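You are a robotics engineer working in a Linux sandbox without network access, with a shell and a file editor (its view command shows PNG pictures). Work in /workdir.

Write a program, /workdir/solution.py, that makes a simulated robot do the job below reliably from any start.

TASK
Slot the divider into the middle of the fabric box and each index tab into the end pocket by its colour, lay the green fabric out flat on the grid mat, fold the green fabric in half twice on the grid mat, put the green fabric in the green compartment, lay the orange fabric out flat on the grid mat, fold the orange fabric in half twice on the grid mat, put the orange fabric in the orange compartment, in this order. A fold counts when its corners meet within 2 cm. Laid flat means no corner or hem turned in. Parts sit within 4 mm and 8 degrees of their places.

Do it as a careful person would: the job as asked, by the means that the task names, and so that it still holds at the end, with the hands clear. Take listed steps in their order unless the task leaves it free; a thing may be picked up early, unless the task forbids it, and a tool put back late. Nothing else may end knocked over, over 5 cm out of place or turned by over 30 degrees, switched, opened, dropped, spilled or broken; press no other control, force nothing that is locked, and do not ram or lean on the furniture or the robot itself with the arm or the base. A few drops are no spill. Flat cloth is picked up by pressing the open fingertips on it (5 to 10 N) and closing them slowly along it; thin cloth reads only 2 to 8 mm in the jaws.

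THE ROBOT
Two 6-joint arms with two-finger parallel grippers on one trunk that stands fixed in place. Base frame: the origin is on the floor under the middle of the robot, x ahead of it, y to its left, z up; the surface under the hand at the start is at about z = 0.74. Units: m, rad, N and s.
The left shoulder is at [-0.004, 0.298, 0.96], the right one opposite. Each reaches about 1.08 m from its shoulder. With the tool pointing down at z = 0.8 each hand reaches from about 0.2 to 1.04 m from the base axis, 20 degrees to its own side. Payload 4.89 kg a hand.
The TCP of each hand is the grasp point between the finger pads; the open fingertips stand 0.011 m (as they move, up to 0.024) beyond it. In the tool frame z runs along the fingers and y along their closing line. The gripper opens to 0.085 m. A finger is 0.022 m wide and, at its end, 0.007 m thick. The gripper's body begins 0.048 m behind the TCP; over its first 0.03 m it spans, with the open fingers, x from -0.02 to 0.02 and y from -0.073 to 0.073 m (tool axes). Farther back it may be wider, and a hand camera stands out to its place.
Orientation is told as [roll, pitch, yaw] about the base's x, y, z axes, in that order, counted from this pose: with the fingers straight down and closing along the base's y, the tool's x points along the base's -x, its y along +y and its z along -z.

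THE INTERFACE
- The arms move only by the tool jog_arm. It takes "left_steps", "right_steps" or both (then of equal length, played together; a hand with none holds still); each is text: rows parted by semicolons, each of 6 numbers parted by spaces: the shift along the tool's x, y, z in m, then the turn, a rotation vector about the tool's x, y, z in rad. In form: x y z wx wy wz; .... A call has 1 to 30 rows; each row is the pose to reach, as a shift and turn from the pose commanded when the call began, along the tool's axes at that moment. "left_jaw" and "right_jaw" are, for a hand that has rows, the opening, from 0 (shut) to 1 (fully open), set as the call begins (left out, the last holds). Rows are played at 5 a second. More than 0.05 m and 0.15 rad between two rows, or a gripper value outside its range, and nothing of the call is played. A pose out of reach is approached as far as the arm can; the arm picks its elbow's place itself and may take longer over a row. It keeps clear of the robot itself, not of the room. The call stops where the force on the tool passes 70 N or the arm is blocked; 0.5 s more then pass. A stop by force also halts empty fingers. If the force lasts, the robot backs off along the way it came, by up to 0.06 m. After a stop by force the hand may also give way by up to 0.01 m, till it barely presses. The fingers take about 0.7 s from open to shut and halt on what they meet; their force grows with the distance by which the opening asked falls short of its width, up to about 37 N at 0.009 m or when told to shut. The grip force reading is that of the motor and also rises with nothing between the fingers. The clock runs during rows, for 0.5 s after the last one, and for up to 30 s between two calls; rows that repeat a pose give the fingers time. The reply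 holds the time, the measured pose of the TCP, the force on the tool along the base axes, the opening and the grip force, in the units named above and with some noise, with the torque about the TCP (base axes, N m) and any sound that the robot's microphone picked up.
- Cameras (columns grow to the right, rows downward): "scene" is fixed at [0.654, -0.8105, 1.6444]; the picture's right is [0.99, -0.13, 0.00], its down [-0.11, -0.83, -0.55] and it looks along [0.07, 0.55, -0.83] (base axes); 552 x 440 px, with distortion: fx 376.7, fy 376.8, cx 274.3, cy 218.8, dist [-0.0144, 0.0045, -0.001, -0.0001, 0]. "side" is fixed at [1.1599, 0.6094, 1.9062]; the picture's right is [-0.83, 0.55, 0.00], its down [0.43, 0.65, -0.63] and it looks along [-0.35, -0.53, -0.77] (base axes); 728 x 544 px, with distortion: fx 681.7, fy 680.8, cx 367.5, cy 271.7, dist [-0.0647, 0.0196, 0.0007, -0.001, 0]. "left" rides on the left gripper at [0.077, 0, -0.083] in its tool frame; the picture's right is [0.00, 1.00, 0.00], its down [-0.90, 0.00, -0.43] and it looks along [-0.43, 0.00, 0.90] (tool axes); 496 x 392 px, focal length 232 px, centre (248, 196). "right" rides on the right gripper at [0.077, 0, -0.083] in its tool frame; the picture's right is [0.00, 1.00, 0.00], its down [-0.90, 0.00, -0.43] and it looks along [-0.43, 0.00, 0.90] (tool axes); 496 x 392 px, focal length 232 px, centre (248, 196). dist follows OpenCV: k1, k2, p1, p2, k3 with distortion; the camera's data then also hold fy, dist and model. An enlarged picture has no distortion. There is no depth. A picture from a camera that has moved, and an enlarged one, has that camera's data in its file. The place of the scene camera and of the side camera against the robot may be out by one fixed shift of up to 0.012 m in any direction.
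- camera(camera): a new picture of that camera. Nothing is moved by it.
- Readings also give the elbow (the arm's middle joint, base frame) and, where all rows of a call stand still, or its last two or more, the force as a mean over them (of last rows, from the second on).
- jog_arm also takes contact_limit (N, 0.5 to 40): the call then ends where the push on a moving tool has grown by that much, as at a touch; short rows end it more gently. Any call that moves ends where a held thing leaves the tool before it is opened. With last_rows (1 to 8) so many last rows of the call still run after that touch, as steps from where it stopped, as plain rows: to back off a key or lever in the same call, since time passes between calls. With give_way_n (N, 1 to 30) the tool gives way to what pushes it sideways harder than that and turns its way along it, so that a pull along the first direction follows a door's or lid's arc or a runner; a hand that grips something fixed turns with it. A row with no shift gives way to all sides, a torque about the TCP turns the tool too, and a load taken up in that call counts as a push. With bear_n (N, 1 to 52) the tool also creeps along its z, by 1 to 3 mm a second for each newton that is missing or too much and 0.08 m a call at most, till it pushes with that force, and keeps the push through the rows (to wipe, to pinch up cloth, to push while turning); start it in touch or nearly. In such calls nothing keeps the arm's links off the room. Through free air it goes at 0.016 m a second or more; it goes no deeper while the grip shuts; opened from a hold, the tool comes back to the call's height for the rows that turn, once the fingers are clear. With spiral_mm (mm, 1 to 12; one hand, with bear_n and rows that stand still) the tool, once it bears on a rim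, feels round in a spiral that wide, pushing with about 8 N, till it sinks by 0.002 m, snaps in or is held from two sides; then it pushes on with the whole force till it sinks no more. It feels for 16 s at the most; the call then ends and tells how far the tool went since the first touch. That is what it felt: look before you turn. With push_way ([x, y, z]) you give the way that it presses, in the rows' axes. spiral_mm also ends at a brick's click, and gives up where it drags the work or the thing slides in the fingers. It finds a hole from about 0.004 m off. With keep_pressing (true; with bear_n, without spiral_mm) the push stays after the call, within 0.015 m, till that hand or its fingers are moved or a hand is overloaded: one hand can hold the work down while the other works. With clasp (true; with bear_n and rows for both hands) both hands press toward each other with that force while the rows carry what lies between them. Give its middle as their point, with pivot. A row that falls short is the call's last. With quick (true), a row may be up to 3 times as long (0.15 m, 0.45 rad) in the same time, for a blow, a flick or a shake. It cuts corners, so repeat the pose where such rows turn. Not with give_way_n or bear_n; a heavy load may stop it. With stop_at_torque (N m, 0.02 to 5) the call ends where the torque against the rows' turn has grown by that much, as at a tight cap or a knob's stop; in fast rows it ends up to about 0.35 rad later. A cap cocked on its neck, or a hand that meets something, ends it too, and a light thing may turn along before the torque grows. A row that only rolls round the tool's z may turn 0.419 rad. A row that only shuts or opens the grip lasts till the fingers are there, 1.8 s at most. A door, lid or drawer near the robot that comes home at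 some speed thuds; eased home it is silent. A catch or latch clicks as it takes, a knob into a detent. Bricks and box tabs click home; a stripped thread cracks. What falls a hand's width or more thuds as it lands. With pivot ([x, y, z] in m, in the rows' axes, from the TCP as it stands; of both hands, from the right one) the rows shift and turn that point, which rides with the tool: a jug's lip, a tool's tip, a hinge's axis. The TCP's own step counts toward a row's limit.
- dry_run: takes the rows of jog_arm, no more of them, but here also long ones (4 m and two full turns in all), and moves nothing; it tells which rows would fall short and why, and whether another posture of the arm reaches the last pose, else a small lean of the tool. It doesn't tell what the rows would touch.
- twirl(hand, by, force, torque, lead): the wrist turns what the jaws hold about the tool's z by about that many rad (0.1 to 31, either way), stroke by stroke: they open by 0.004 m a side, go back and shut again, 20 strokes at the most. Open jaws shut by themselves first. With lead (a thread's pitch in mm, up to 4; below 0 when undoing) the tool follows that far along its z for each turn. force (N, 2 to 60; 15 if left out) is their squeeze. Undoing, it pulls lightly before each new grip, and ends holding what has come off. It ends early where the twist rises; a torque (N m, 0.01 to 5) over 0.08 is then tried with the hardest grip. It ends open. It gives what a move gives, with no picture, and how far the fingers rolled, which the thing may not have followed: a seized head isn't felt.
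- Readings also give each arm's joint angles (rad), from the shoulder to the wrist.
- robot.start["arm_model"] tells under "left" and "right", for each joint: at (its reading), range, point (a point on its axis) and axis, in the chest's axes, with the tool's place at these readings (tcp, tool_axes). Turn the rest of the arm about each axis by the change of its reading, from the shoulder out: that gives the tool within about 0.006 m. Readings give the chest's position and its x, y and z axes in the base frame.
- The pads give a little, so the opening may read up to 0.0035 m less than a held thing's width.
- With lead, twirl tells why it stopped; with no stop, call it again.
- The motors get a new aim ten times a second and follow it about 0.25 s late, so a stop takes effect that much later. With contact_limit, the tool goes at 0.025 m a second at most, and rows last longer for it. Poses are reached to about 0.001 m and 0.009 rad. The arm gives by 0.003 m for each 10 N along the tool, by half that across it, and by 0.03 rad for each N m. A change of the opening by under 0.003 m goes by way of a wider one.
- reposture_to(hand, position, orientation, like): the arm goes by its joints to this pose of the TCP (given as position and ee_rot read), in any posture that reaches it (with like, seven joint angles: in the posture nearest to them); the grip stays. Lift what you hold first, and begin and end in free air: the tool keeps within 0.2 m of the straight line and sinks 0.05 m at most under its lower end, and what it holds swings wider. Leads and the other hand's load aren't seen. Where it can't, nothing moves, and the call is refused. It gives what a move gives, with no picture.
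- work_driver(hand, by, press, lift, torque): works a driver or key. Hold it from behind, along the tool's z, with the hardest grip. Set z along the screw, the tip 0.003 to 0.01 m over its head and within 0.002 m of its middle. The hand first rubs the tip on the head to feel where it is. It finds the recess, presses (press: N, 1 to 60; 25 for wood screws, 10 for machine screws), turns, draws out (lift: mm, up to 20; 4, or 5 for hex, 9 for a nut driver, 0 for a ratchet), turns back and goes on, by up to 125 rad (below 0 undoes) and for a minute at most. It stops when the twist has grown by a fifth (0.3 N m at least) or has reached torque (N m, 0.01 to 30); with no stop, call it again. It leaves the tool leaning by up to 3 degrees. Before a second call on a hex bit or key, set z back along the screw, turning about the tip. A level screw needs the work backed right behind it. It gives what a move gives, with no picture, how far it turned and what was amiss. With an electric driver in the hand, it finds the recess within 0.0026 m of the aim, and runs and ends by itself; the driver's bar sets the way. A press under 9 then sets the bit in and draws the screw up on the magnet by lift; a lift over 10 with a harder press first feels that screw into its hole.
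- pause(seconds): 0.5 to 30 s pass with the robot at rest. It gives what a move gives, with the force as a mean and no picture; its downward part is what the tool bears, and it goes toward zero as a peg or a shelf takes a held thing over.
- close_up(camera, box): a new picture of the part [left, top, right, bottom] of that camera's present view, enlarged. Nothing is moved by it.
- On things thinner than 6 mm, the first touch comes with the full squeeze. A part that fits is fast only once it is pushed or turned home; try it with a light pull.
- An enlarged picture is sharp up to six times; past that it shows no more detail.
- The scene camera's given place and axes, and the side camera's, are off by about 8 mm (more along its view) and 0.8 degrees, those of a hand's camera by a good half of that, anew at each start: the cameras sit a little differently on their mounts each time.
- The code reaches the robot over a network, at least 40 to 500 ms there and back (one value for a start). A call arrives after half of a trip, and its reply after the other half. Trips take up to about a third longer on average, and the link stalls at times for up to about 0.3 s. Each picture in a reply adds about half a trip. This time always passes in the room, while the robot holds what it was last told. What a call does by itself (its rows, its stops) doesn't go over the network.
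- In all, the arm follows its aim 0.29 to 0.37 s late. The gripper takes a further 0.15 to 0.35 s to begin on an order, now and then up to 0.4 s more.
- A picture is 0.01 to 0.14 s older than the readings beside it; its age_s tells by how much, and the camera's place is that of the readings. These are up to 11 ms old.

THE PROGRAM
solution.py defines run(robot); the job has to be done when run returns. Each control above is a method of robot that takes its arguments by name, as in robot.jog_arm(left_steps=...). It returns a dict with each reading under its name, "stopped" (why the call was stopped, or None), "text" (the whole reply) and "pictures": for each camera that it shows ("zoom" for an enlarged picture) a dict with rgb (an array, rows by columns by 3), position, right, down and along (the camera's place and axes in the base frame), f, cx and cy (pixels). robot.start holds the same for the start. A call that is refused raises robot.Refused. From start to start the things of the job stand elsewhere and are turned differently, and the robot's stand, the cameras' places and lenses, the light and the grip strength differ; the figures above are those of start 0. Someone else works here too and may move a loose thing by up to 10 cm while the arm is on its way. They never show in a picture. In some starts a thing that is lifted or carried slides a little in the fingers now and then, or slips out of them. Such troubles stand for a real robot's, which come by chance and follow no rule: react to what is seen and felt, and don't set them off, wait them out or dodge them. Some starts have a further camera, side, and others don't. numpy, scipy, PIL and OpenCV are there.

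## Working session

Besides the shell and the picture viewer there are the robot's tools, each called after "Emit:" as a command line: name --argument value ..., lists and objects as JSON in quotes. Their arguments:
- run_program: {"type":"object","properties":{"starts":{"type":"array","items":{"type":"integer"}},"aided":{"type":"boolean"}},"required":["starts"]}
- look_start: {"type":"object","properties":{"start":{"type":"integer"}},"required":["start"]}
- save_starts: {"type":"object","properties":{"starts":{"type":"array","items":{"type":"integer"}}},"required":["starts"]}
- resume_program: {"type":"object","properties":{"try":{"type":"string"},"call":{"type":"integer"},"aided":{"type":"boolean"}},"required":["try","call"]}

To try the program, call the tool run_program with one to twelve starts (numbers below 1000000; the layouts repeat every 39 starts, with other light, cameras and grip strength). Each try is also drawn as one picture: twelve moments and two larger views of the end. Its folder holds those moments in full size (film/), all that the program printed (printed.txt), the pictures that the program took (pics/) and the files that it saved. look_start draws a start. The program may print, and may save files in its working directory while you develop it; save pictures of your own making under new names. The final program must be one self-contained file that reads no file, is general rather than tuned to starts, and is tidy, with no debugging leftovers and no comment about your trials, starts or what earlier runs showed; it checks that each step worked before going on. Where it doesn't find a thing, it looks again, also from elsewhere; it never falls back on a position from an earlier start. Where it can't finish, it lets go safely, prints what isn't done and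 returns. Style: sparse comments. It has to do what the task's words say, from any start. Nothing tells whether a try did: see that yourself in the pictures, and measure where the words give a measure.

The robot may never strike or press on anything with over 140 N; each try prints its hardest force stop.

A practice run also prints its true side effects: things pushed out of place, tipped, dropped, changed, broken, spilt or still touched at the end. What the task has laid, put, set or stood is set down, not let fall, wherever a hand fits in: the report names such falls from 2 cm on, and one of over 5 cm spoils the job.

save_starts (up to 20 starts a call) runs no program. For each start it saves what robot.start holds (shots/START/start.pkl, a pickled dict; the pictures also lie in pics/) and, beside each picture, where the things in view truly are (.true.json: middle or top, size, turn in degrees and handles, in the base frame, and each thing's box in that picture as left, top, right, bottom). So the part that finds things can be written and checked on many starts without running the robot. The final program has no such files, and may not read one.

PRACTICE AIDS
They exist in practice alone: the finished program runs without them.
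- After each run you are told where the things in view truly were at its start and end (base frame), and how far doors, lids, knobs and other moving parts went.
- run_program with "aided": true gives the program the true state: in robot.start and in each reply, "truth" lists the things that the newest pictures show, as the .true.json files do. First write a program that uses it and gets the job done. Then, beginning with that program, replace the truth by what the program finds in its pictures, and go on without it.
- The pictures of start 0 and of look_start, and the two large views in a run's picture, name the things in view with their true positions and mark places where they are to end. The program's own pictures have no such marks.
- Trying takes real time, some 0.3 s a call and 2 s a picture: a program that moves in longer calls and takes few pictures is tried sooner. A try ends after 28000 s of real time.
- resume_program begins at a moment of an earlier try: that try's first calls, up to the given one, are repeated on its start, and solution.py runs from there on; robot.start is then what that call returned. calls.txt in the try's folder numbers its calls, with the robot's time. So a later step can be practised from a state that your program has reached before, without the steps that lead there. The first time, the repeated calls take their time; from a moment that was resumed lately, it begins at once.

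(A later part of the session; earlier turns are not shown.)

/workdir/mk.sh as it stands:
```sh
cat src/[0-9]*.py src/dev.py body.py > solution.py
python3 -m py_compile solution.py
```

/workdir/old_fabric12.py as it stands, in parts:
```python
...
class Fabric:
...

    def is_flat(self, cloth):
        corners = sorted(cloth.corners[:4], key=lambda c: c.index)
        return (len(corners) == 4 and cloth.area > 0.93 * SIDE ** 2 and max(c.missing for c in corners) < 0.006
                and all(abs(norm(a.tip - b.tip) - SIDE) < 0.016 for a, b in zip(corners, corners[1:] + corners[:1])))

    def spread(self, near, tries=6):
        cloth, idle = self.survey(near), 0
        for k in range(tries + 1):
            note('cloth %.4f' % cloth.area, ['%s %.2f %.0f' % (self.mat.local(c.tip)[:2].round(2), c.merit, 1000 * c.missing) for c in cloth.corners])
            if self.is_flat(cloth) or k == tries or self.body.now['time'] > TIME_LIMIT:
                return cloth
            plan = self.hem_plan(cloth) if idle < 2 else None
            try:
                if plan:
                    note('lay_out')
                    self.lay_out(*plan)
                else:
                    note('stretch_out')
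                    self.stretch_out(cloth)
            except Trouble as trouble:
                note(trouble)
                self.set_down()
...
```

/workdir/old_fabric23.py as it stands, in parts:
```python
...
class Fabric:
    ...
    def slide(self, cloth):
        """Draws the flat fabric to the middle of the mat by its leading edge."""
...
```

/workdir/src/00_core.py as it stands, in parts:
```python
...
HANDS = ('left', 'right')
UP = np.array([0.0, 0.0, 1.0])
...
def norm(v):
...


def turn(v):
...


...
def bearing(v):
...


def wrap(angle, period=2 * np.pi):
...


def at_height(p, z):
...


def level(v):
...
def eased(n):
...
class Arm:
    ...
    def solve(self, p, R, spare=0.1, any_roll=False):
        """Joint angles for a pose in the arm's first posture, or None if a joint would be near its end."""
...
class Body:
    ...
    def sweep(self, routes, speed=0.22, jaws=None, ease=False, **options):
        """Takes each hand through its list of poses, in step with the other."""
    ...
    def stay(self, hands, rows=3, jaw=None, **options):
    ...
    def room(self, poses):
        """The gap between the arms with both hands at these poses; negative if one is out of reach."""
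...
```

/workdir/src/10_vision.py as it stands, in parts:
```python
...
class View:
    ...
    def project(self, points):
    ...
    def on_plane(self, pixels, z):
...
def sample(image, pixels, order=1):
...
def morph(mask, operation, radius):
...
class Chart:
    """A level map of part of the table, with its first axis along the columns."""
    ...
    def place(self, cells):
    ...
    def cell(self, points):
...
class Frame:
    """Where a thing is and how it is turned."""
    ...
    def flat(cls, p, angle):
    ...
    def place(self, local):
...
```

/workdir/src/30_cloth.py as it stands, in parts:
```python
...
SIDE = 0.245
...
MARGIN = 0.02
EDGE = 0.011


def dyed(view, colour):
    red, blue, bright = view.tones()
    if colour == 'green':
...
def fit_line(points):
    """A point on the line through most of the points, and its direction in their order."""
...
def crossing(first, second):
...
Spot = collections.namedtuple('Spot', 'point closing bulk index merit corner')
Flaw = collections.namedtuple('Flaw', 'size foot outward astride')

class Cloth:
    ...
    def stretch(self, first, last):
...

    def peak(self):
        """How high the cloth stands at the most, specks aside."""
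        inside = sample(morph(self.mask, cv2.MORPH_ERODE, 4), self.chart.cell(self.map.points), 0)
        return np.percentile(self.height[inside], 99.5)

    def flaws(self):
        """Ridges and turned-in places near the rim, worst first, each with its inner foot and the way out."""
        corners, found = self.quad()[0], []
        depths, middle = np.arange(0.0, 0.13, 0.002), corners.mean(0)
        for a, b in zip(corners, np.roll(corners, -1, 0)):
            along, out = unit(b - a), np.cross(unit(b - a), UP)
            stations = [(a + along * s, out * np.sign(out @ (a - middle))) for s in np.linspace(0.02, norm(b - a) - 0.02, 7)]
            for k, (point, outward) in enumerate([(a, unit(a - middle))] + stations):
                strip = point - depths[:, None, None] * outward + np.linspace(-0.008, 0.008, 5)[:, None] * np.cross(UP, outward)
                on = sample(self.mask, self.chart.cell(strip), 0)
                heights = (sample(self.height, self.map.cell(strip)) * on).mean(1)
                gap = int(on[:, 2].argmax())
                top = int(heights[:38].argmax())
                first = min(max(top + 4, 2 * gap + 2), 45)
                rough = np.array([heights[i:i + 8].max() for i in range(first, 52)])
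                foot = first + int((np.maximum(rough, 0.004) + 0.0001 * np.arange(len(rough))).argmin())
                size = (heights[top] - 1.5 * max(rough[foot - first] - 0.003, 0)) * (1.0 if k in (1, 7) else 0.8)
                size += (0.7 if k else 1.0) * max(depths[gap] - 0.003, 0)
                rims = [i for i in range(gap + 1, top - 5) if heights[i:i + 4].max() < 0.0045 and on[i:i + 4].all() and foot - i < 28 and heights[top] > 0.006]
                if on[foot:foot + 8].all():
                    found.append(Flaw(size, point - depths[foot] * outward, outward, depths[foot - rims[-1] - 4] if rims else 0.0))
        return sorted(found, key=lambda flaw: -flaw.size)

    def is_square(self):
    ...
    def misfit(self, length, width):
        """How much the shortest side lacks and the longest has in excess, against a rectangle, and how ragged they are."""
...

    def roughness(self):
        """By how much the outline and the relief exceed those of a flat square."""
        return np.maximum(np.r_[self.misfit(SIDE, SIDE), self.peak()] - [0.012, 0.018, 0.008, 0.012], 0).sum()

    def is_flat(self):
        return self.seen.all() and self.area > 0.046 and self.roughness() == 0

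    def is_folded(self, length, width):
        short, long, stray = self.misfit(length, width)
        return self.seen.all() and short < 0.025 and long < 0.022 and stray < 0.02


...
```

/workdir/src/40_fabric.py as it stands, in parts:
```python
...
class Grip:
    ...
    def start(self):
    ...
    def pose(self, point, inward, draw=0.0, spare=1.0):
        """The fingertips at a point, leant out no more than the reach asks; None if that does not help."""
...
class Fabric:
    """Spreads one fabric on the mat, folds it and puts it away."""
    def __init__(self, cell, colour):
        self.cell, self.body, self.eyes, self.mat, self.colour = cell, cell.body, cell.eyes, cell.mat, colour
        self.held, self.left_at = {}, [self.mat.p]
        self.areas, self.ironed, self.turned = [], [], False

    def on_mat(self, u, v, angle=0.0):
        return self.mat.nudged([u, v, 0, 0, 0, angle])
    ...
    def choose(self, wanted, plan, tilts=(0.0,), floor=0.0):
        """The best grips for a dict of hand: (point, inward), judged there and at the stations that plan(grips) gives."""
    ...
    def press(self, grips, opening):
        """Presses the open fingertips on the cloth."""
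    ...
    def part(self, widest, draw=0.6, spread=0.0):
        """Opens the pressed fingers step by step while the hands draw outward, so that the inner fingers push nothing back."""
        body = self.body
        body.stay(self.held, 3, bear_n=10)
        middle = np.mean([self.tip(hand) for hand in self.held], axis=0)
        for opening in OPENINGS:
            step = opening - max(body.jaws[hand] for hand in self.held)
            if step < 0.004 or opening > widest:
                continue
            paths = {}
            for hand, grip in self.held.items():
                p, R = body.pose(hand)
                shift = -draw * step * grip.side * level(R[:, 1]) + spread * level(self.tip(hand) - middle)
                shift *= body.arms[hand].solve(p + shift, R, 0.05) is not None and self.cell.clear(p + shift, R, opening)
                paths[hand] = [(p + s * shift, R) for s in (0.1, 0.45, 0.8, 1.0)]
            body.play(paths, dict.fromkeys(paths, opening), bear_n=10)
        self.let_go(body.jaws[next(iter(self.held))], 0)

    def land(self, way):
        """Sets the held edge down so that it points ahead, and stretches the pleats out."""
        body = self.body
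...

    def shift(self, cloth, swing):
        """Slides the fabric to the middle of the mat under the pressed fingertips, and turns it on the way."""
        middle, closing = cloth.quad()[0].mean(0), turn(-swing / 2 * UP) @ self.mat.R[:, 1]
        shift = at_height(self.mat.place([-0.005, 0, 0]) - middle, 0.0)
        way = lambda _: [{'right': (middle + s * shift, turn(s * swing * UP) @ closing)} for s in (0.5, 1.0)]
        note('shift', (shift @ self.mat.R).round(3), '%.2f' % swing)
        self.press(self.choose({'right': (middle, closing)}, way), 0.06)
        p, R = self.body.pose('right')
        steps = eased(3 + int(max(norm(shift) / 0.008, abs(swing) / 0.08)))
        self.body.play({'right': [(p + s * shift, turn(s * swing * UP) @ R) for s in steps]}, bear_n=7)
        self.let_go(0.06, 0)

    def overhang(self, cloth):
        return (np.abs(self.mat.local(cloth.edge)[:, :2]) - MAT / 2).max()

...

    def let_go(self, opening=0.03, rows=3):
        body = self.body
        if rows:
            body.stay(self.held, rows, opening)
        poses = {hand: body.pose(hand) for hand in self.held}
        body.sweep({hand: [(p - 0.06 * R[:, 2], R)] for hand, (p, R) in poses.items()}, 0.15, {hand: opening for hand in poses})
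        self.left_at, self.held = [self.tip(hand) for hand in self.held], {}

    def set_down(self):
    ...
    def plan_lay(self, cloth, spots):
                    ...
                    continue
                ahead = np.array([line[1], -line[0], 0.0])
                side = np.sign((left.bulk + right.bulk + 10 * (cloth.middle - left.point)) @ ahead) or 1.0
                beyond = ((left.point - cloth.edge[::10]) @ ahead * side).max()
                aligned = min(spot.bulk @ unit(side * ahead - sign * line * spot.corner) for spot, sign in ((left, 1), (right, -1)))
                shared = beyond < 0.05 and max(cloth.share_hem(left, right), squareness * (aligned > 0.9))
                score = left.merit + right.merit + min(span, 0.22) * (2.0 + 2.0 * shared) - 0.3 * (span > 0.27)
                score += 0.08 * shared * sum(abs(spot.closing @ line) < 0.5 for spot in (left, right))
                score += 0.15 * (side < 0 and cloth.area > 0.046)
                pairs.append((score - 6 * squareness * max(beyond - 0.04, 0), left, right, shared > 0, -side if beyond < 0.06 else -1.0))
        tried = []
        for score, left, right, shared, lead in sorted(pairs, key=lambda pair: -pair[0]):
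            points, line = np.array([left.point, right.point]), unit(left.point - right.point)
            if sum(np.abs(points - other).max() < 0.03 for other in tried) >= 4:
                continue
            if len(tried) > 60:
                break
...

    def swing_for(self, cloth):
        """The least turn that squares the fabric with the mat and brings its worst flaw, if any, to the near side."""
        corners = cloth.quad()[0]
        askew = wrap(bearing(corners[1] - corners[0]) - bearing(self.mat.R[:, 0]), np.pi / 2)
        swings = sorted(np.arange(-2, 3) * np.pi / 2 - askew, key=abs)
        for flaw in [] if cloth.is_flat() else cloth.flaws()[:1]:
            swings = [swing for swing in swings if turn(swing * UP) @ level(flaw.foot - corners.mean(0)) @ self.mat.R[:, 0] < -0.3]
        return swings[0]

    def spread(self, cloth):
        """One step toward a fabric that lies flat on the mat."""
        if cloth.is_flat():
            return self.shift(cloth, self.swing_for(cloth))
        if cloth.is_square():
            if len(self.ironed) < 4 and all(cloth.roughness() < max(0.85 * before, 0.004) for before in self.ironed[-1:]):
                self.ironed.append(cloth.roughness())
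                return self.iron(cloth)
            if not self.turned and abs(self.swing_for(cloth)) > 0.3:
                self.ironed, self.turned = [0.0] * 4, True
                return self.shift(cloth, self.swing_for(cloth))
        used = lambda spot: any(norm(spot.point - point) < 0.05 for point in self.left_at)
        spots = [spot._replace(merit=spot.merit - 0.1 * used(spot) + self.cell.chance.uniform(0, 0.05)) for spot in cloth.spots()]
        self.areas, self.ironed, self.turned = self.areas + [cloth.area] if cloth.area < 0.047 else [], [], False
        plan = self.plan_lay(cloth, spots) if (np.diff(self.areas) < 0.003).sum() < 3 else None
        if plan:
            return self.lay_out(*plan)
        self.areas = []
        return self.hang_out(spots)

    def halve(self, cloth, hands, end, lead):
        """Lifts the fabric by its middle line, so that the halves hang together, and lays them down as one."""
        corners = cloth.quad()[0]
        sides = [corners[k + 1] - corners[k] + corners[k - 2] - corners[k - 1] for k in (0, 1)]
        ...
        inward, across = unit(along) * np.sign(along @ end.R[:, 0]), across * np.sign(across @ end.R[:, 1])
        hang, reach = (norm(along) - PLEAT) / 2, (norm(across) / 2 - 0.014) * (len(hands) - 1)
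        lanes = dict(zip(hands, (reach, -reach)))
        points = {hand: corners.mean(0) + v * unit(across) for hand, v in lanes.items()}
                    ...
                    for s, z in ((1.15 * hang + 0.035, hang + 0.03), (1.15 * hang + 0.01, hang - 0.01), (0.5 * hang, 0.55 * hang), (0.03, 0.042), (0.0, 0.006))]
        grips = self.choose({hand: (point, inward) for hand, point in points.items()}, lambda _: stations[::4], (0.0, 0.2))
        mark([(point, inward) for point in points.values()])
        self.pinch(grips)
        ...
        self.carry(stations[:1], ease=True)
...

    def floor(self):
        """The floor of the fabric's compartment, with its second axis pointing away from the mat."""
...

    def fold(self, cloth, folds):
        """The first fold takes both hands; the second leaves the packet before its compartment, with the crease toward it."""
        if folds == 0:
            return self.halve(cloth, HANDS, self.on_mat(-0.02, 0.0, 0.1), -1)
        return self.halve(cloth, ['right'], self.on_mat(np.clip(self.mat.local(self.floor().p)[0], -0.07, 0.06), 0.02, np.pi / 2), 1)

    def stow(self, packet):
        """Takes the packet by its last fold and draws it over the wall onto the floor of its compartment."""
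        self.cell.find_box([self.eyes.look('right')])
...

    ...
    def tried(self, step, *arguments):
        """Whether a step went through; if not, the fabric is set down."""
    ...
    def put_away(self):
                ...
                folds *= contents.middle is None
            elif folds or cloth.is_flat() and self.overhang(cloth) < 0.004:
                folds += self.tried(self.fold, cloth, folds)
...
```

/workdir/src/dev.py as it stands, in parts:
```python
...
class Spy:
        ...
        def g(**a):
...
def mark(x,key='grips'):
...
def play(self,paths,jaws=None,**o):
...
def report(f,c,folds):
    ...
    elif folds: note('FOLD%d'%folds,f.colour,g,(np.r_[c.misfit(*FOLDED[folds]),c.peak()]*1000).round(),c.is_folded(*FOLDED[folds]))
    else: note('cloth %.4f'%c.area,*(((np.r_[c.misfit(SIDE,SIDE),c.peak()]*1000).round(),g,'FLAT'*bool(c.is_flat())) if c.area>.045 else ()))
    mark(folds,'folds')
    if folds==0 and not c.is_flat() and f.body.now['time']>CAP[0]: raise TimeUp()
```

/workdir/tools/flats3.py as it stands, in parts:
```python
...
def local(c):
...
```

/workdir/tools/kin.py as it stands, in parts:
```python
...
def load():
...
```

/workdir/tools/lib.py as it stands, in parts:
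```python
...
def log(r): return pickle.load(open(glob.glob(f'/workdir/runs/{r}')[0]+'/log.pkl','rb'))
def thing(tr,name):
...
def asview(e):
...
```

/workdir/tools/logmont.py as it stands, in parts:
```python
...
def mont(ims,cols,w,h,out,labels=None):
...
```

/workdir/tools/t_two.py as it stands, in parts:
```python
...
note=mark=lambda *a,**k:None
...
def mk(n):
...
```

View /workdir/view/a.png

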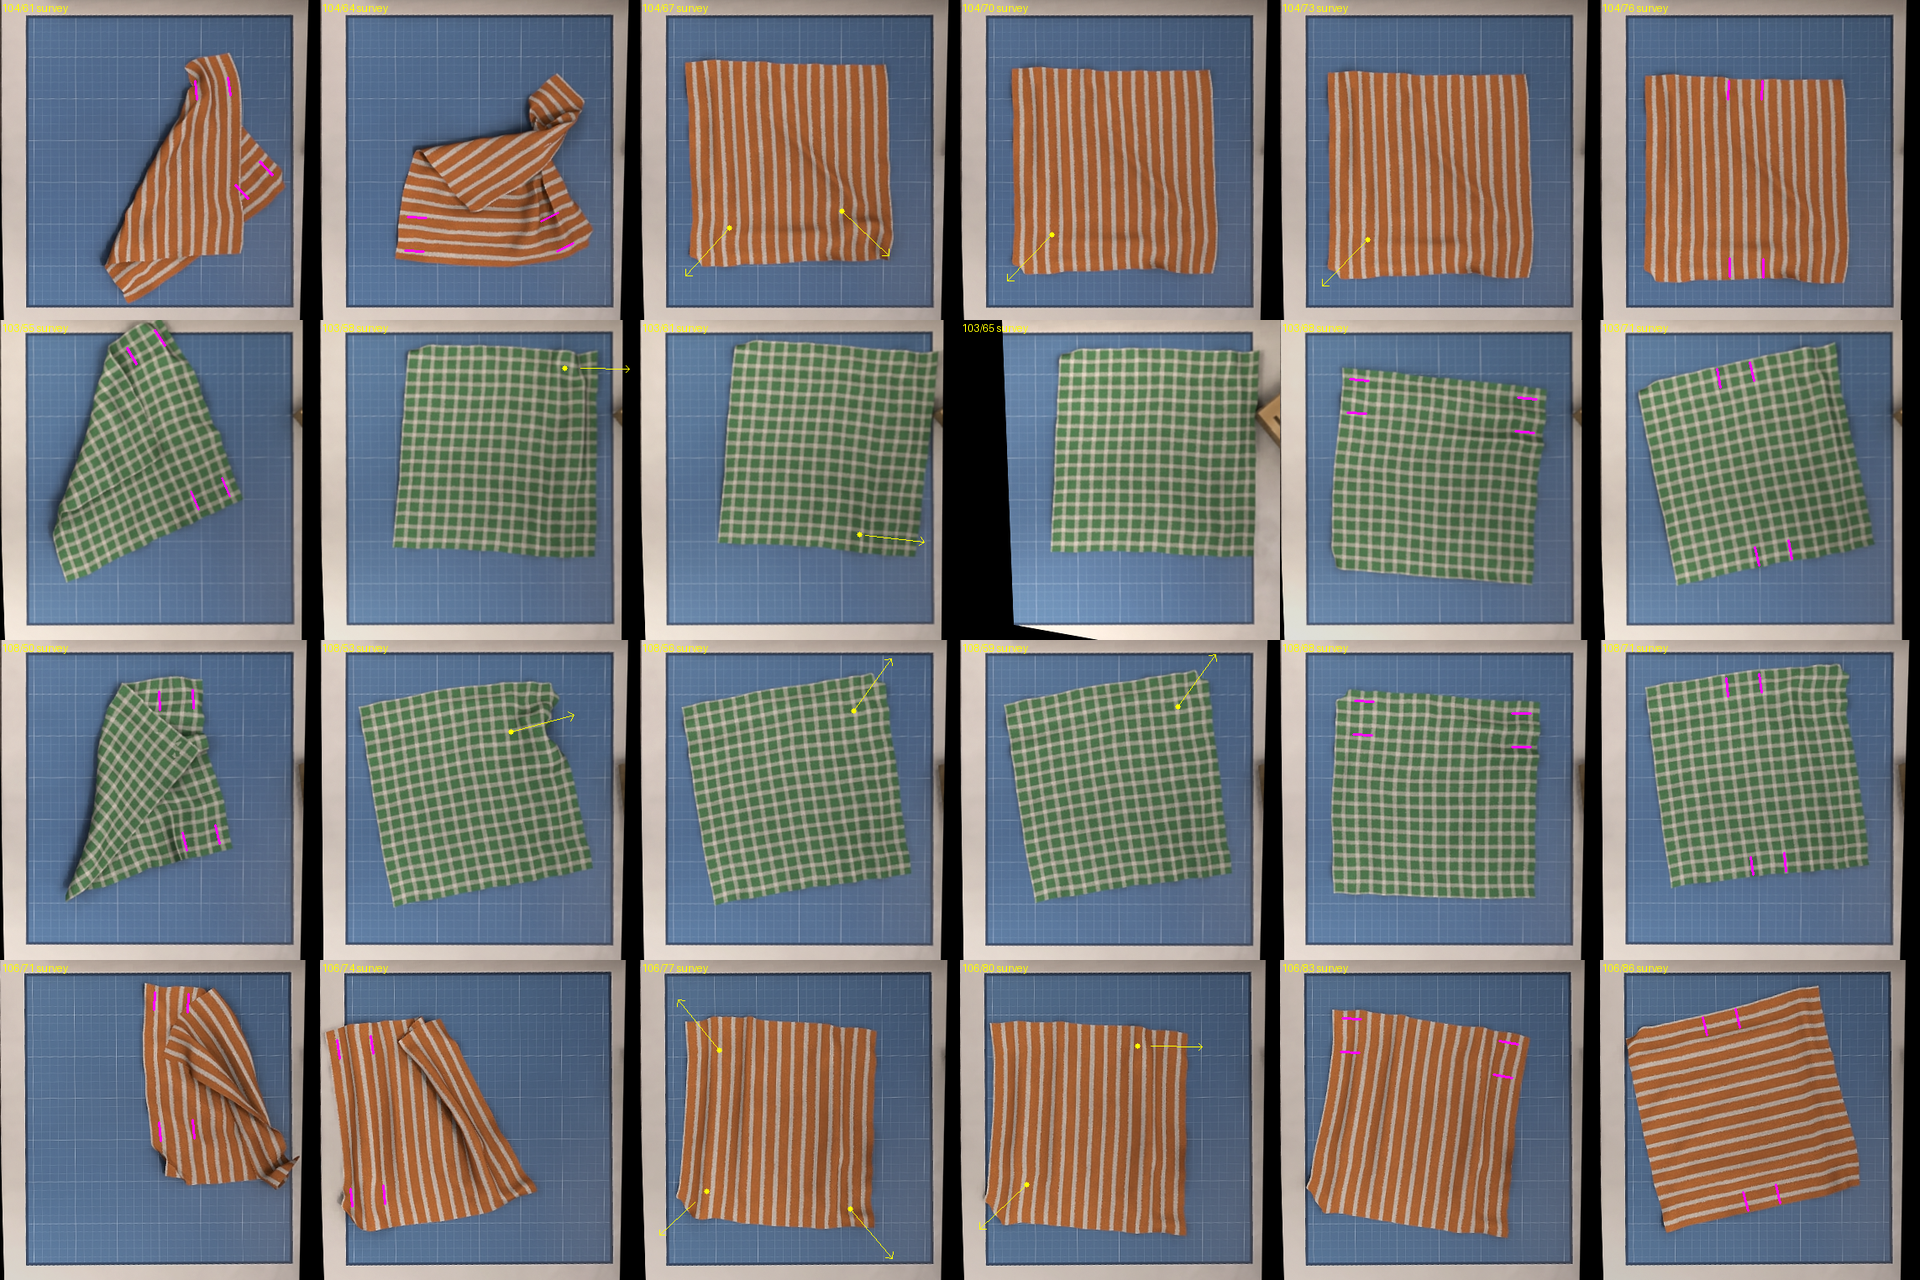

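```bash
cd /workdir/tools && cat > ears2.py <<'E'
from lib import *
MT=Frame.flat([.725,-.226,.74],np.radians(-9)); ims=[];L=[]
for s,k,uv in (('104',70,(-.125,-.12)),('103',65,(-.085,.135)),('108',59,(.095,.15)),('106',80,(-.14,-.115)),('106',86,(-.155,.1)),('109',51,None),('108',71,(.11,.155)),('104',91,None)):
    lg=log('024_start'+s); t=thing(lg[k]['truth'],lg[k]['colour']+' fabric'); tc=np.array(t['corners'])
    p=MT.place([*uv,.004]) if uv else tc[tc[:,2].argmax()]
    print(s,k,(MT.local(tc)*1000).round().tolist())
    for e in lg[k:k+3]:
        v=asview(e); ch=Chart(at_height(p,.744),(.035,.035),.00022,np.radians(-9))
        im=cv2.remap(v.rgb,v.project(ch.points).astype(np.float32),None,cv2.INTER_CUBIC); im=np.clip(im*(170/max(np.percentile(im,85),60)),0,255).astype(np.uint8)
        for q in tc: cv2.circle(im,tuple(int(x) for x in ch.cell(v.on_plane(v.project(q),.744))),4,(255,0,255),1)
        ims.append(im[::-1]); L.append('%s/%d %s'%(s,k,e['tag']))
mont(ims,6,320,320,'/workdir/view/a.png',L)
E
python3 ears2.py
```

```text
104 70 [[-128.0, 111.0, 2.0], [-127.0, -121.0, 5.0], [111.0, -133.0, 2.0], [105.0, 108.0, 8.0]]
103 65 [[-69.0, 149.0, 0.0], [-82.0, -87.0, 0.0], [158.0, -91.0, 5.0], [163.0, 150.0, 10.0]]
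108 59 [[-137.0, 113.0, 0.0], [-100.0, -123.0, 0.0], [134.0, -88.0, 1.0], [91.0, 154.0, 1.0]]
106 80 [[-152.0, 114.0, 6.0], [-151.0, -111.0, 4.0], [77.0, -137.0, 10.0], [83.0, 101.0, 0.0]]
106 86 [[-158.0, 96.0, 0.0], [-109.0, -133.0, 12.0], [121.0, -80.0, 0.0], [71.0, 157.0, 5.0]]
109 51 [[-162.0, 149.0, 0.0], [-106.0, -79.0, 6.0], [119.0, -44.0, 2.0], [73.0, 186.0, 10.0]]
108 71 [[-137.0, 133.0, 1.0], [-106.0, -107.0, 0.0], [130.0, -79.0, 4.0], [93.0, 157.0, 8.0]]
104 91 [[-159.0, 90.0, 0.0], [-119.0, -133.0, 4.0], [103.0, -82.0, 4.0], [72.0, 149.0, 0.0]]
```

View /workdir/view/a.png

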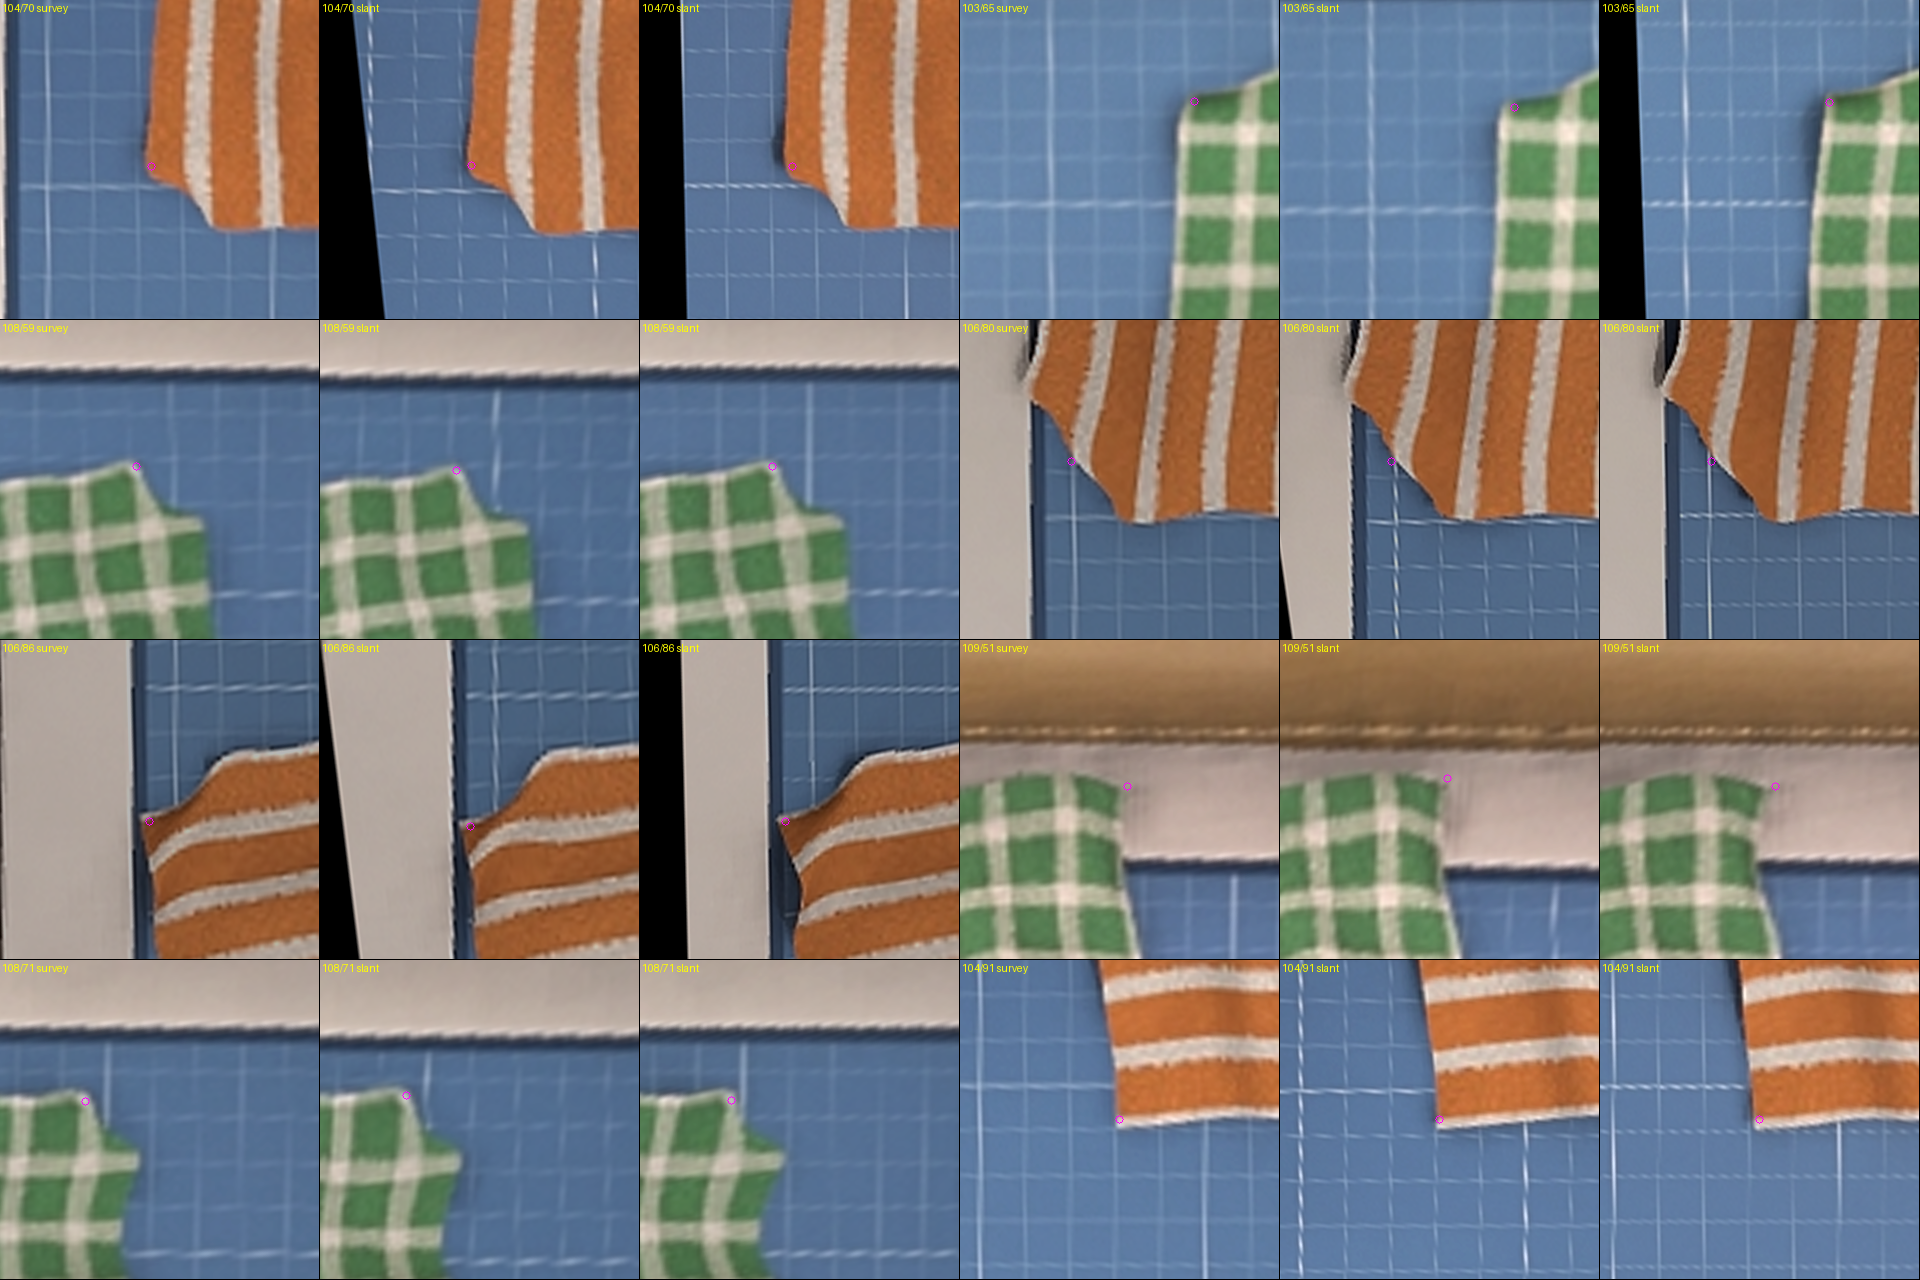

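```bash
cd /workdir && cp -r src src_024 && python3 - <<'E'
import re
p='src/30_cloth.py'; s=open(p).read()
s=s.replace("Flaw = collections.namedtuple('Flaw', 'size foot outward astride')","Flaw = collections.namedtuple('Flaw', 'size foot outward astride rim gap')")
s=s.replace("""EDGE = 0.011
""","""EDGE = 0.011
Faults = collections.namedtuple('Faults', 'short long ragged ear curl peak')
SMOOTH = Faults(0.015, 0.018, 0.011, 0.0062, 0.010, 0.012)
FLAT = Faults(0.02, 0.018, 0.012, 0.0076, 0.011, 0.013)
""")
s=s.replace('''    def peak(self):
        """How high the cloth stands at the most, specks aside."""
        inside = sample(morph(self.mask, cv2.MORPH_ERODE, 4), self.chart.cell(self.map.points), 0)
        return np.percentile(self.height[inside], 99.5)
''','''    def peak(self):
        """How high the cloth stands at the most, specks aside."""
        inside = sample(morph(self.mask, cv2.MORPH_ERODE, 4), self.chart.cell(self.map.points), 0)
        return np.percentile(self.height[inside], 99.5)

    def tip(self, corner):
        """How much of a corner is missing, going by the hems next to it, and how high it stands."""
        gaps = np.linalg.norm(self.edge - corner, axis=1)
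        i = int(gaps.argmin())
        lines = [fit_line(self.edge[self.stretch(i + a, i + b)]) for a, b in ((-55, -16), (16, 55))]
        ear = np.linalg.norm(self.edge[self.stretch(i - 16, i + 17)] - crossing(*lines), axis=1).min()
        inside = sample(morph(self.mask, cv2.MORPH_ERODE, 2), self.chart.cell(self.map.points), 0)
        heights = self.height[inside & (np.linalg.norm(self.map.points - self.edge[i], axis=2) < 0.025)]
        return np.clip(ear, gaps[i] - 0.008, gaps[i] + 0.009), np.percentile(heights, 90) if len(heights) else 0.0
''')
s=s.replace('''                size += (0.7 if k else 1.0) * max(depths[gap] - 0.003, 0)
''','''                missing = depths[gap] if k else self.tip(a)[0]
                size += (0.7 if k else 2.0) * max(missing - 0.004, 0)
''')
s=s.replace("depths[foot - rims[-1] - 4] if rims else 0.0))","depths[foot - rims[-1] - 4] if rims else 0.0, point, missing))")
s=s.replace('''    def roughness(self):
        """By how much the outline and the relief exceed those of a flat square."""
        return np.maximum(np.r_[self.misfit(SIDE, SIDE), self.peak()] - [0.012, 0.018, 0.008, 0.012], 0).sum()

    def is_flat(self):
        return self.seen.all() and self.area > 0.046 and self.roughness() == 0
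''','''    def faults(self):
        return Faults(*self.misfit(SIDE, SIDE), *np.max([self.tip(corner) for corner in self.quad()[0]], axis=0), self.peak())

    def roughness(self, limits=SMOOTH):
        """By how much the outline and the relief exceed those of a flat square."""
        return np.maximum(np.subtract(self.faults(), limits), 0).sum()

    def is_flat(self, limits):
        return self.seen.all() and self.is_square() and self.roughness(limits) == 0
''')
s=s.replace("return self.seen.all() and short < 0.025 and long < 0.022 and stray < 0.02","return self.seen.all() and short < 0.018 and long < 0.016 and stray < 0.016")
open(p,'w').write(s)

p='src/40_fabric.py'; s=open(p).read()
s=s.replace("        self.areas, self.ironed, self.turned = [], [], False\n\n","        self.areas, self.remedies = [], []\n\n")
s=s.replace('''            step = opening - max(body.jaws[hand] for hand in self.held)
            if step < 0.004 or opening > widest:
                continue
            paths = {}
            for hand, grip in self.held.items():
                p, R = body.pose(hand)
                shift = -draw * step * grip.side * level(R[:, 1]) + spread * level(self.tip(hand) - middle)
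                shift *= body.arms[hand].solve(p + shift, R, 0.05) is not None and self.cell.clear(p + shift, R, opening)
                paths[hand] = [(p + s * shift, R) for s in (0.1, 0.45, 0.8, 1.0)]
            body.play(paths, dict.fromkeys(paths, opening), bear_n=10)
        self.let_go(body.jaws[next(iter(self.held))], 0)
''','''            step = opening - max(body.jaws[hand] for hand in self.held)
            if step < 0.004 or opening > widest:
                continue
            paths, jaws = {}, {}
            for hand, grip in self.held.items():
                p, R = body.pose(hand)
                shift = -draw * step * grip.side * level(R[:, 1]) + spread * level(self.tip(hand) - middle)
                clear = self.cell.clear(p + shift, R, opening)
                shift *= clear and body.arms[hand].solve(p + shift, R, 0.05) is not None
                paths[hand] = [(p + s * shift, R) for s in (0.1, 0.45, 0.8, 1.0)]
                jaws[hand] = opening if clear else max(body.jaws[hand], 0.02)
            body.play(paths, jaws, bear_n=10)
        self.withdraw()
''')
a=s.index("    def shift(self, cloth, swing):"); b=s.index("    def overhang(self")
s=s[:a]+'''    def slide(self, point, stops):
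        """Slides the fabric under the pressed fingertips; each stop is a place for the point, and a turn."""
        swings = [0.0] + [swing for _, swing in stops]
        closing = turn(-(min(swings) + max(swings)) / 2 * UP) @ self.mat.R[:, 1]
        way = lambda _: [{'right': (place, turn(swing * UP) @ closing)} for place, swing in stops]
        self.press(self.choose({'right': (point, closing)}, way), 0.06)
        (p, R), rows, last = self.body.pose('right'), [], np.zeros(3)
        for place, swing in stops:
            goal = np.r_[(place - point)[:2], swing]
            count = 3 + int(max(norm((goal - last)[:2]) / 0.008, abs(goal[2] - last[2]) / 0.09))
            rows += [last + s * (goal - last) for s in np.r_[eased(count), 1, 1]]
            last = goal
        self.body.play({'right': [(p + at_height(row, 0.0), turn(row[2] * UP) @ R) for row in rows]}, bear_n=7)
        self.withdraw()

    def centre(self, cloth):
        """Brings the fabric to the middle of the mat, square with it."""
        corners = cloth.quad()[0]
        askew = wrap(bearing(corners[1] - corners[0]) - bearing(self.mat.R[:, 0]), np.pi / 2)
        note('shift', self.mat.local(corners.mean(0))[:2].round(3), '%.2f' % askew)
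        self.slide(corners.mean(0), [(self.mat.place([-0.005, 0, 0]), -askew)])

    def scrape(self, cloth):
        """Slides the worst flaw out over the table's edge, where what is tucked in drops free, and draws it back."""
        flaw, middle = cloth.flaws()[0], cloth.quad()[0].mean(0)
        reach = (flaw.rim - middle) @ flaw.outward
        swing = wrap(bearing(-self.mat.R[:, 0]) - bearing(flaw.outward) + 0.4) - 0.4
        out = self.cell.brink + 2 * max(flaw.gap, cloth.faults().short - 0.005) + 0.035 - reach
        back, square = np.clip(out - 0.12, 0.0, 0.03), np.pi / 4 * (reach > 0.145)
        note('scrape', self.mat.local(flaw.rim)[:2].round(2), '%.0f %.0f %.2f %.3f' % (1000 * flaw.size, 1000 * flaw.gap, swing, out))
        mark([(middle, middle, flaw.rim, True)], 'strokes')
        turned = self.mat.place([back - 0.005, -0.02, 0])
        self.slide(middle - back * flaw.outward, [(turned, swing), (self.mat.place([-min(out, 0.12), -0.02, 0]), swing), (turned, swing)][:2]
                   + [(self.mat.place([-0.005, 0, 0]) + back * turn(square * UP) @ self.mat.R[:, 0], swing + square)])

'''+s[b:]
s=s.replace("[(turned, swing), (self.mat.place([-min(out, 0.12), -0.02, 0]), swing), (turned, swing)][:2]\n                   + [(self.mat.place([-0.005, 0, 0]) + back * turn(square * UP) @ self.mat.R[:, 0], swing + square)])",
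 "[(self.mat.place([back - 0.02, -0.02, 0]), swing), (self.mat.place([-min(out, 0.12), -0.02, 0]), swing),\n                                                  (self.mat.place([-0.005, 0, 0]) + back * turn(square * UP) @ self.mat.R[:, 0], swing + square)])")
s=s.replace("        turned = self.mat.place([back - 0.005, -0.02, 0])\n","")
s=s.replace('''    def let_go(self, opening=0.03, rows=3):
        body = self.body
        if rows:
            body.stay(self.held, rows, opening)
        poses = {hand: body.pose(hand) for hand in self.held}
        body.sweep({hand: [(p - 0.06 * R[:, 2], R)] for hand, (p, R) in poses.items()}, 0.15, {hand: opening for hand in poses})
        self.left_at, self.held = [self.tip(hand) for hand in self.held], {}
''','''    def let_go(self, opening=0.03):
        self.body.stay(self.held, 3, opening)
        self.withdraw()

    def withdraw(self):
        poses = {hand: self.body.pose(hand) for hand in self.held}
        self.body.sweep({hand: [(p - 0.06 * R[:, 2], R)] for hand, (p, R) in poses.items()}, 0.15)
        self.left_at, self.held = [self.tip(hand) for hand in self.held], {}
''')
s=s.replace("score += 0.15 * (side < 0 and cloth.area > 0.046)","score += 0.3 * (side < 0 and cloth.area > 0.046)")
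a=s.index("    def swing_for(self"); b=s.index("        used = lambda spot")
s=s[:a]+'''    def is_flat(self, cloth):
        """Mere waves are let pass once some smoothing has been tried."""
        return cloth.is_flat(SMOOTH if len(self.remedies) < 2 else FLAT)

    def remedy(self, cloth):
        """What to try next on a fabric that is nearly flat; None once neither scraping nor ironing helps."""
        roughness = cloth.roughness()
        options = [self.iron, self.scrape][::-1 if cloth.flaws()[0].gap > SMOOTH.ear else 1]
        spent = [step for step, before in self.remedies if roughness > 0.8 * before] + [self.scrape] * (self.cell.brink is None)
        options = [step for step in options if step not in spent and len(self.remedies) < 7]
        self.remedies += [(step, roughness) for step in options[:1]]
        return options[0] if options else None

    def spread(self, cloth):
        """One step toward a fabric that lies flat on the mat."""
        if self.is_flat(cloth):
            return self.centre(cloth)
        remedy = cloth.is_square() and cloth.flaws() and self.remedy(cloth)
        if remedy:
            return remedy(cloth)
'''+s[b:]
s=s.replace("self.areas, self.ironed, self.turned = self.areas + [cloth.area] if cloth.area < 0.047 else [], [], False","self.areas, self.remedies = self.areas + [cloth.area] if cloth.area < 0.047 else [], []")
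s=s.replace("def halve(self, cloth, hands, end, lead):","def halve(self, cloth, end, lead, margin, tilts):")
s=s.replace('''(norm(across) / 2 - 0.014) * (len(hands) - 1)
        lanes = dict(zip(hands, (reach, -reach)))''','''norm(across) / 2 - margin
        lanes = dict(zip(HANDS, (reach, -reach)))''')
s=s.replace("lambda _: stations[::4], (0.0, 0.2))","lambda _: stations[::4], tilts)")
a=s.index("    def fold(self"); b=s.index("    def stow(self")
s=s[:a]+'''    def fold(self, cloth, folds):
        """The second fold leaves the packet before its compartment, with the crease toward it."""
        if folds == 0:
            return self.halve(cloth, self.on_mat(-0.02, 0.0, 0.1), -1, 0.014, (0.0, 0.2))
        end = self.on_mat(np.clip(self.mat.local(self.floor().p)[0], -0.05, 0.0), 0.0, np.pi / 2)
        return self.halve(cloth, end, 1, 0.011, (0.3, 0.38, 0.45))

'''+s[b:]
s=s.replace("elif folds or cloth.is_flat() and","elif folds or self.is_flat(cloth) and")
open(p,'w').write(s)
p='src/dev.py'; s=open(p).read()
s=s.replace("(np.r_[c.misfit(SIDE,SIDE),c.peak()]*1000).round(),g,'FLAT'*bool(c.is_flat()))","(np.array(c.faults())*1000).round(),'FLAT'*bool(f.is_flat(c)))").replace("not c.is_flat() and","not f.is_flat(c) and")
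open(p,'w').write(s)
E
sh mk.sh; cd tools; cat > t_fold2.py <<'E'
from t_two import *
class C:
    def __init__(s,q): s.q=q
    def quad(s): return s.q,0
class Stop(Exception): pass
for n in (0,5,11):
  cell=mk(n); cell.racks={'brown':Frame.flat([.97,-.267,.746],np.radians(-123))}
  for colour in ('green','orange'):
    f=Fabric(cell,colour); b=cell.body
    def pinch(g):
        if g is None: print('NONE',end='; '); raise Stop
        print('t%.2f r%.0f'%(abs(g['left'].tilt),1000*b.room({h:x.start() for h,x in g.items()})),end='; '); raise Stop
    f.pinch=pinch
    for u,ang,w in ((-.02,.1,.1225),(-.03,.1,.117),(-.01,.0,.112),(-.02,.2,.128),(-.04,.15,.12)):
        F=f.on_mat(u,0,ang); q=F.place([[-w/2,-.12,.002],[w/2,-.12,.002],[w/2,.12,.002],[-w/2,.12,.002]])
        try: f.fold(C(q),1)
        except Stop: pass
    print()
E
python3 t_fold2.py
```

```text
Traceback (most recent call last):
  File "/workdir/tools/t_fold2.py", line 16, in <module>
    try: f.fold(C(q),1)
         ~~~~~~^^^^^^^^
  File "/workdir/src/40_fabric.py", line 439, in fold
    return self.halve(cloth, end, 1, 0.011, (0.3, 0.38, 0.45))
           ~~~~~~~~~~^^^^^^^^^^^^^^^^^^^^^^^^^^^^^^^^^^^^^^^^^
  File "/workdir/src/40_fabric.py", line 421, in halve
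    mark([(point, inward) for point in points.values()])
    ^^^^
NameError: name 'mark' is not defined
```

```bash
cd /workdir/tools && echo "note=mark=report=lambda *a,**k:None" >> lib.py && python3 t_fold2.py
```

```text
t0.30 r15; t0.38 r27; t0.38 r21; t0.30 r21; t0.30 r13; 
t0.30 r15; t0.38 r27; t0.38 r21; t0.30 r21; t0.30 r13; 
t0.30 r15; t0.38 r27; t0.38 r21; t0.30 r21; t0.30 r13; 
t0.30 r15; t0.38 r27; t0.38 r21; t0.30 r21; t0.30 r13; 
t0.30 r15; t0.38 r27; t0.38 r21; t0.30 r21; t0.30 r13; 
t0.30 r15; t0.38 r27; t0.38 r21; t0.30 r21; t0.30 r13; 
```

```bash
cd /workdir && sed -i 's/np.clip(self.mat.local(self.floor().p)\[0\], -0.05, 0.0), 0.0, np.pi \/ 2/np.clip(self.mat.local(self.floor().p)[0], -0.05, 0.05), 0.02, np.pi \/ 2/' src/40_fabric.py && cd tools && python3 t_fold2.py | head -2; cat > t_plan.py <<'E'
from t_two import *
import lib
D=pickle.load(open('/tmp/flats_024.pkl','rb'))
cell=mk(0); cell.racks={'brown':Frame.flat([.97,-.267,.746],np.radians(-123))}
f=Fabric(cell,'green'); lib.note=lambda *a:print(*a)
class Stop(Exception): pass
def press(g,o):
    print('   press',g and (g['right'].side,)); raise Stop
f.press=press
for n,c,im,o,ax,t in D[::4]:
    fl=c.flaws(); print(n,(np.array(c.faults())*1000).round(),c.is_flat(SMOOTH),c.is_flat(FLAT),fl and (round(fl[0].size*1000),round(fl[0].gap*1000)))
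    if fl:
        try: f.scrape(c)
        except Stop: pass
print(sum(c.is_flat(SMOOTH) for _,c,*_ in D),sum(c.is_flat(FLAT) for _,c,*_ in D),len(D))
E
python3 t_plan.py
```

```text
t0.30 r15; t0.38 r27; t0.38 r21; t0.30 r21; t0.30 r13; 
t0.30 r15; t0.38 r27; t0.38 r21; t0.30 r21; t0.30 r13; 
024/100/39 [24. -1. 13.  7. 11. 10.] False False (15, 12)
scrape [0.05 0.12] 15 12 2.56 0.149
   press (1,)
024/100/52 [14. -0. 17. 12.  9.  9.] False False (22, 12)
scrape [0.12 0.16] 22 12 2.21 0.081
   press (1,)
024/100/65 [11. -1. 20. 17.  7.  9.] False False (28, 17)
scrape [-0.12  0.13] 28 17 0.89 0.088
   press (1,)
024/100/77 [33.  5. 23. 18.  7. 12.] False False (32, 18)
scrape [0.09 0.11] 32 18 2.27 0.112
   press (1,)
024/101/38 [19.  4. 18. 13. 13. 12.] False False (27, 13)
scrape [ 0.09 -0.11] 27 13 -2.37 0.081
   press (1,)
024/101/50 [19.  1.  8.  4.  7. 10.] False True (9, 0)
scrape [0.14 0.14] 9 0 -3.16 0.136
   press (1,)
024/101/62 [11. -2.  6.  3.  4.  8.] True True (8, 2)
scrape [0.16 0.13] 8 2 -3.07 0.118
   press (1,)
024/101/96 [15. -0. 16. 11.  5.  6.] False False (17, 11)
scrape [-0.11 -0.12] 17 11 -0.82 0.085
   press (1,)
024/102/41 [11. -2.  6.  3.  3.  7.] True True (6, 4)
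scrape [0.05 0.18] 6 4 1.22 0.116
   press (1,)
024/102/72 [13. -6.  4.  3.  4.  7.] True True (5, 0)
scrape [-0.15  0.11] 5 0 0.10 0.122
   press (1,)
024/102/99 [ 8. -1.  5.  2.  3.  6.] True True (4, 0)
scrape [-0.15  0.08] 4 0 -0.09 0.110
   press (1,)
024/103/58 [19.  3.  7.  7.  7. 12.] False True (10, 7)
scrape [-0.08  0.16] 10 7 0.87 0.087
   press (1,)
024/103/71 [7. 4. 6. 7. 6. 9.] False True (9, 7)
scrape [-0.15  0.11] 9 7 0.59 0.069
   press (1,)
024/104/39 [11. -1.  5.  4.  4.  6.] True True (6, 0)
scrape [-0.11  0.11] 6 0 1.48 0.118
   press (1,)
024/104/76 [11.  1.  8. 12.  9.  9.] False False (19, 12)
scrape [-0.14 -0.14] 19 12 -0.79 0.077
   press (1,)
024/105/54 [11.  1.  6.  3.  3.  8.] True True (6, 0)
scrape [-0.15 -0.02] 6 0 -0.17 0.120
   press (1,)
024/105/66 [11.  0.  4.  6.  4.  7.] False False (6, 6)
scrape [0.08 0.16] 6 6 2.00 0.065
   press (1,)
024/105/101 [ 7. -0. 21. 17. 12.  6.] False False (28, 17)
scrape [ 0.16 -0.07] 28 17 -2.62 0.088
   press (1,)
024/106/43 [ 9. -2.  9.  4.  5.  6.] True True (5, 6)
scrape [0.08 0.13] 5 6 1.49 0.116
   press (1,)
024/106/83 [21. -0. 12. 16.  8.  8.] False False (27, 16)
scrape [-0.16 -0.11] 27 16 -0.65 0.087
   press (1,)
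024/107/60 [19. -2. 11.  4.  5. 10.] False True (7, 4)
scrape [-0.12  0.02] 7 4 0.09 0.135
   press (1,)
024/107/72 [14.  4.  7.  4.  4.  7.] True True (6, 0)
scrape [-0.03  0.14] 6 0 1.34 0.123
   press (1,)
024/107/93 [8. 1. 4. 7. 7. 8.] False True (8, 7)
scrape [0.12 0.16] 8 7 2.21 0.063
   press (1,)
024/108/41 [10. -1.  5.  3.  5.  7.] True True (5, 0)
scrape [ 0.12 -0.09] 5 0 -3.21 0.115
   press (-1,)
024/108/62 [ 7.  1. 10. 13.  5.  6.] False False (20, 13)
scrape [0.1  0.16] 20 13 2.21 0.075
   press (1,)
024/109/35 [36.  1. 17. 19. 12. 17.] False False (39, 19)
scrape [0.03 0.13] 39 19 1.86 0.143
   press (1,)
024/109/48 [20. -5.  7.  8. 12. 10.] False False (11, 2)
scrape [0.04 0.15] 11 2 2.11 0.093
   press (1,)
024/109/60 [12.  0.  5.  7.  8.  8.] False False (11, 7)
scrape [0.09 0.16] 11 7 2.04 0.072
   press (1,)
024/110/32 [19. -3.  6.  2.  5. 11.] False True (10, 2)
scrape [0.1  0.14] 10 2 -3.45 0.135
   press (-1,)
024/110/60 [14.  1. 45. 40.  6.  7.] False False (75, 40)
scrape [-0.12 -0.11] 75 40 -0.80 0.142
   press (1,)
024/110/72 [11.  0.  3.  4. 14.  6.] False False (10, 2)
scrape [ 0.13 -0.11] 10 2 -2.39 0.062
   press (1,)
024/111/66 [12. -5.  5.  6.  5.  8.] True True (10, 0)
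scrape [0.08 0.17] 10 0 1.38 0.121
   press (1,)
024/111/80 [ 8. -1.  6.  5.  7.  7.] True True (5, 2)
scrape [0.06 0.16] 5 2 1.20 0.111
   press (1,)
45 64 129
```

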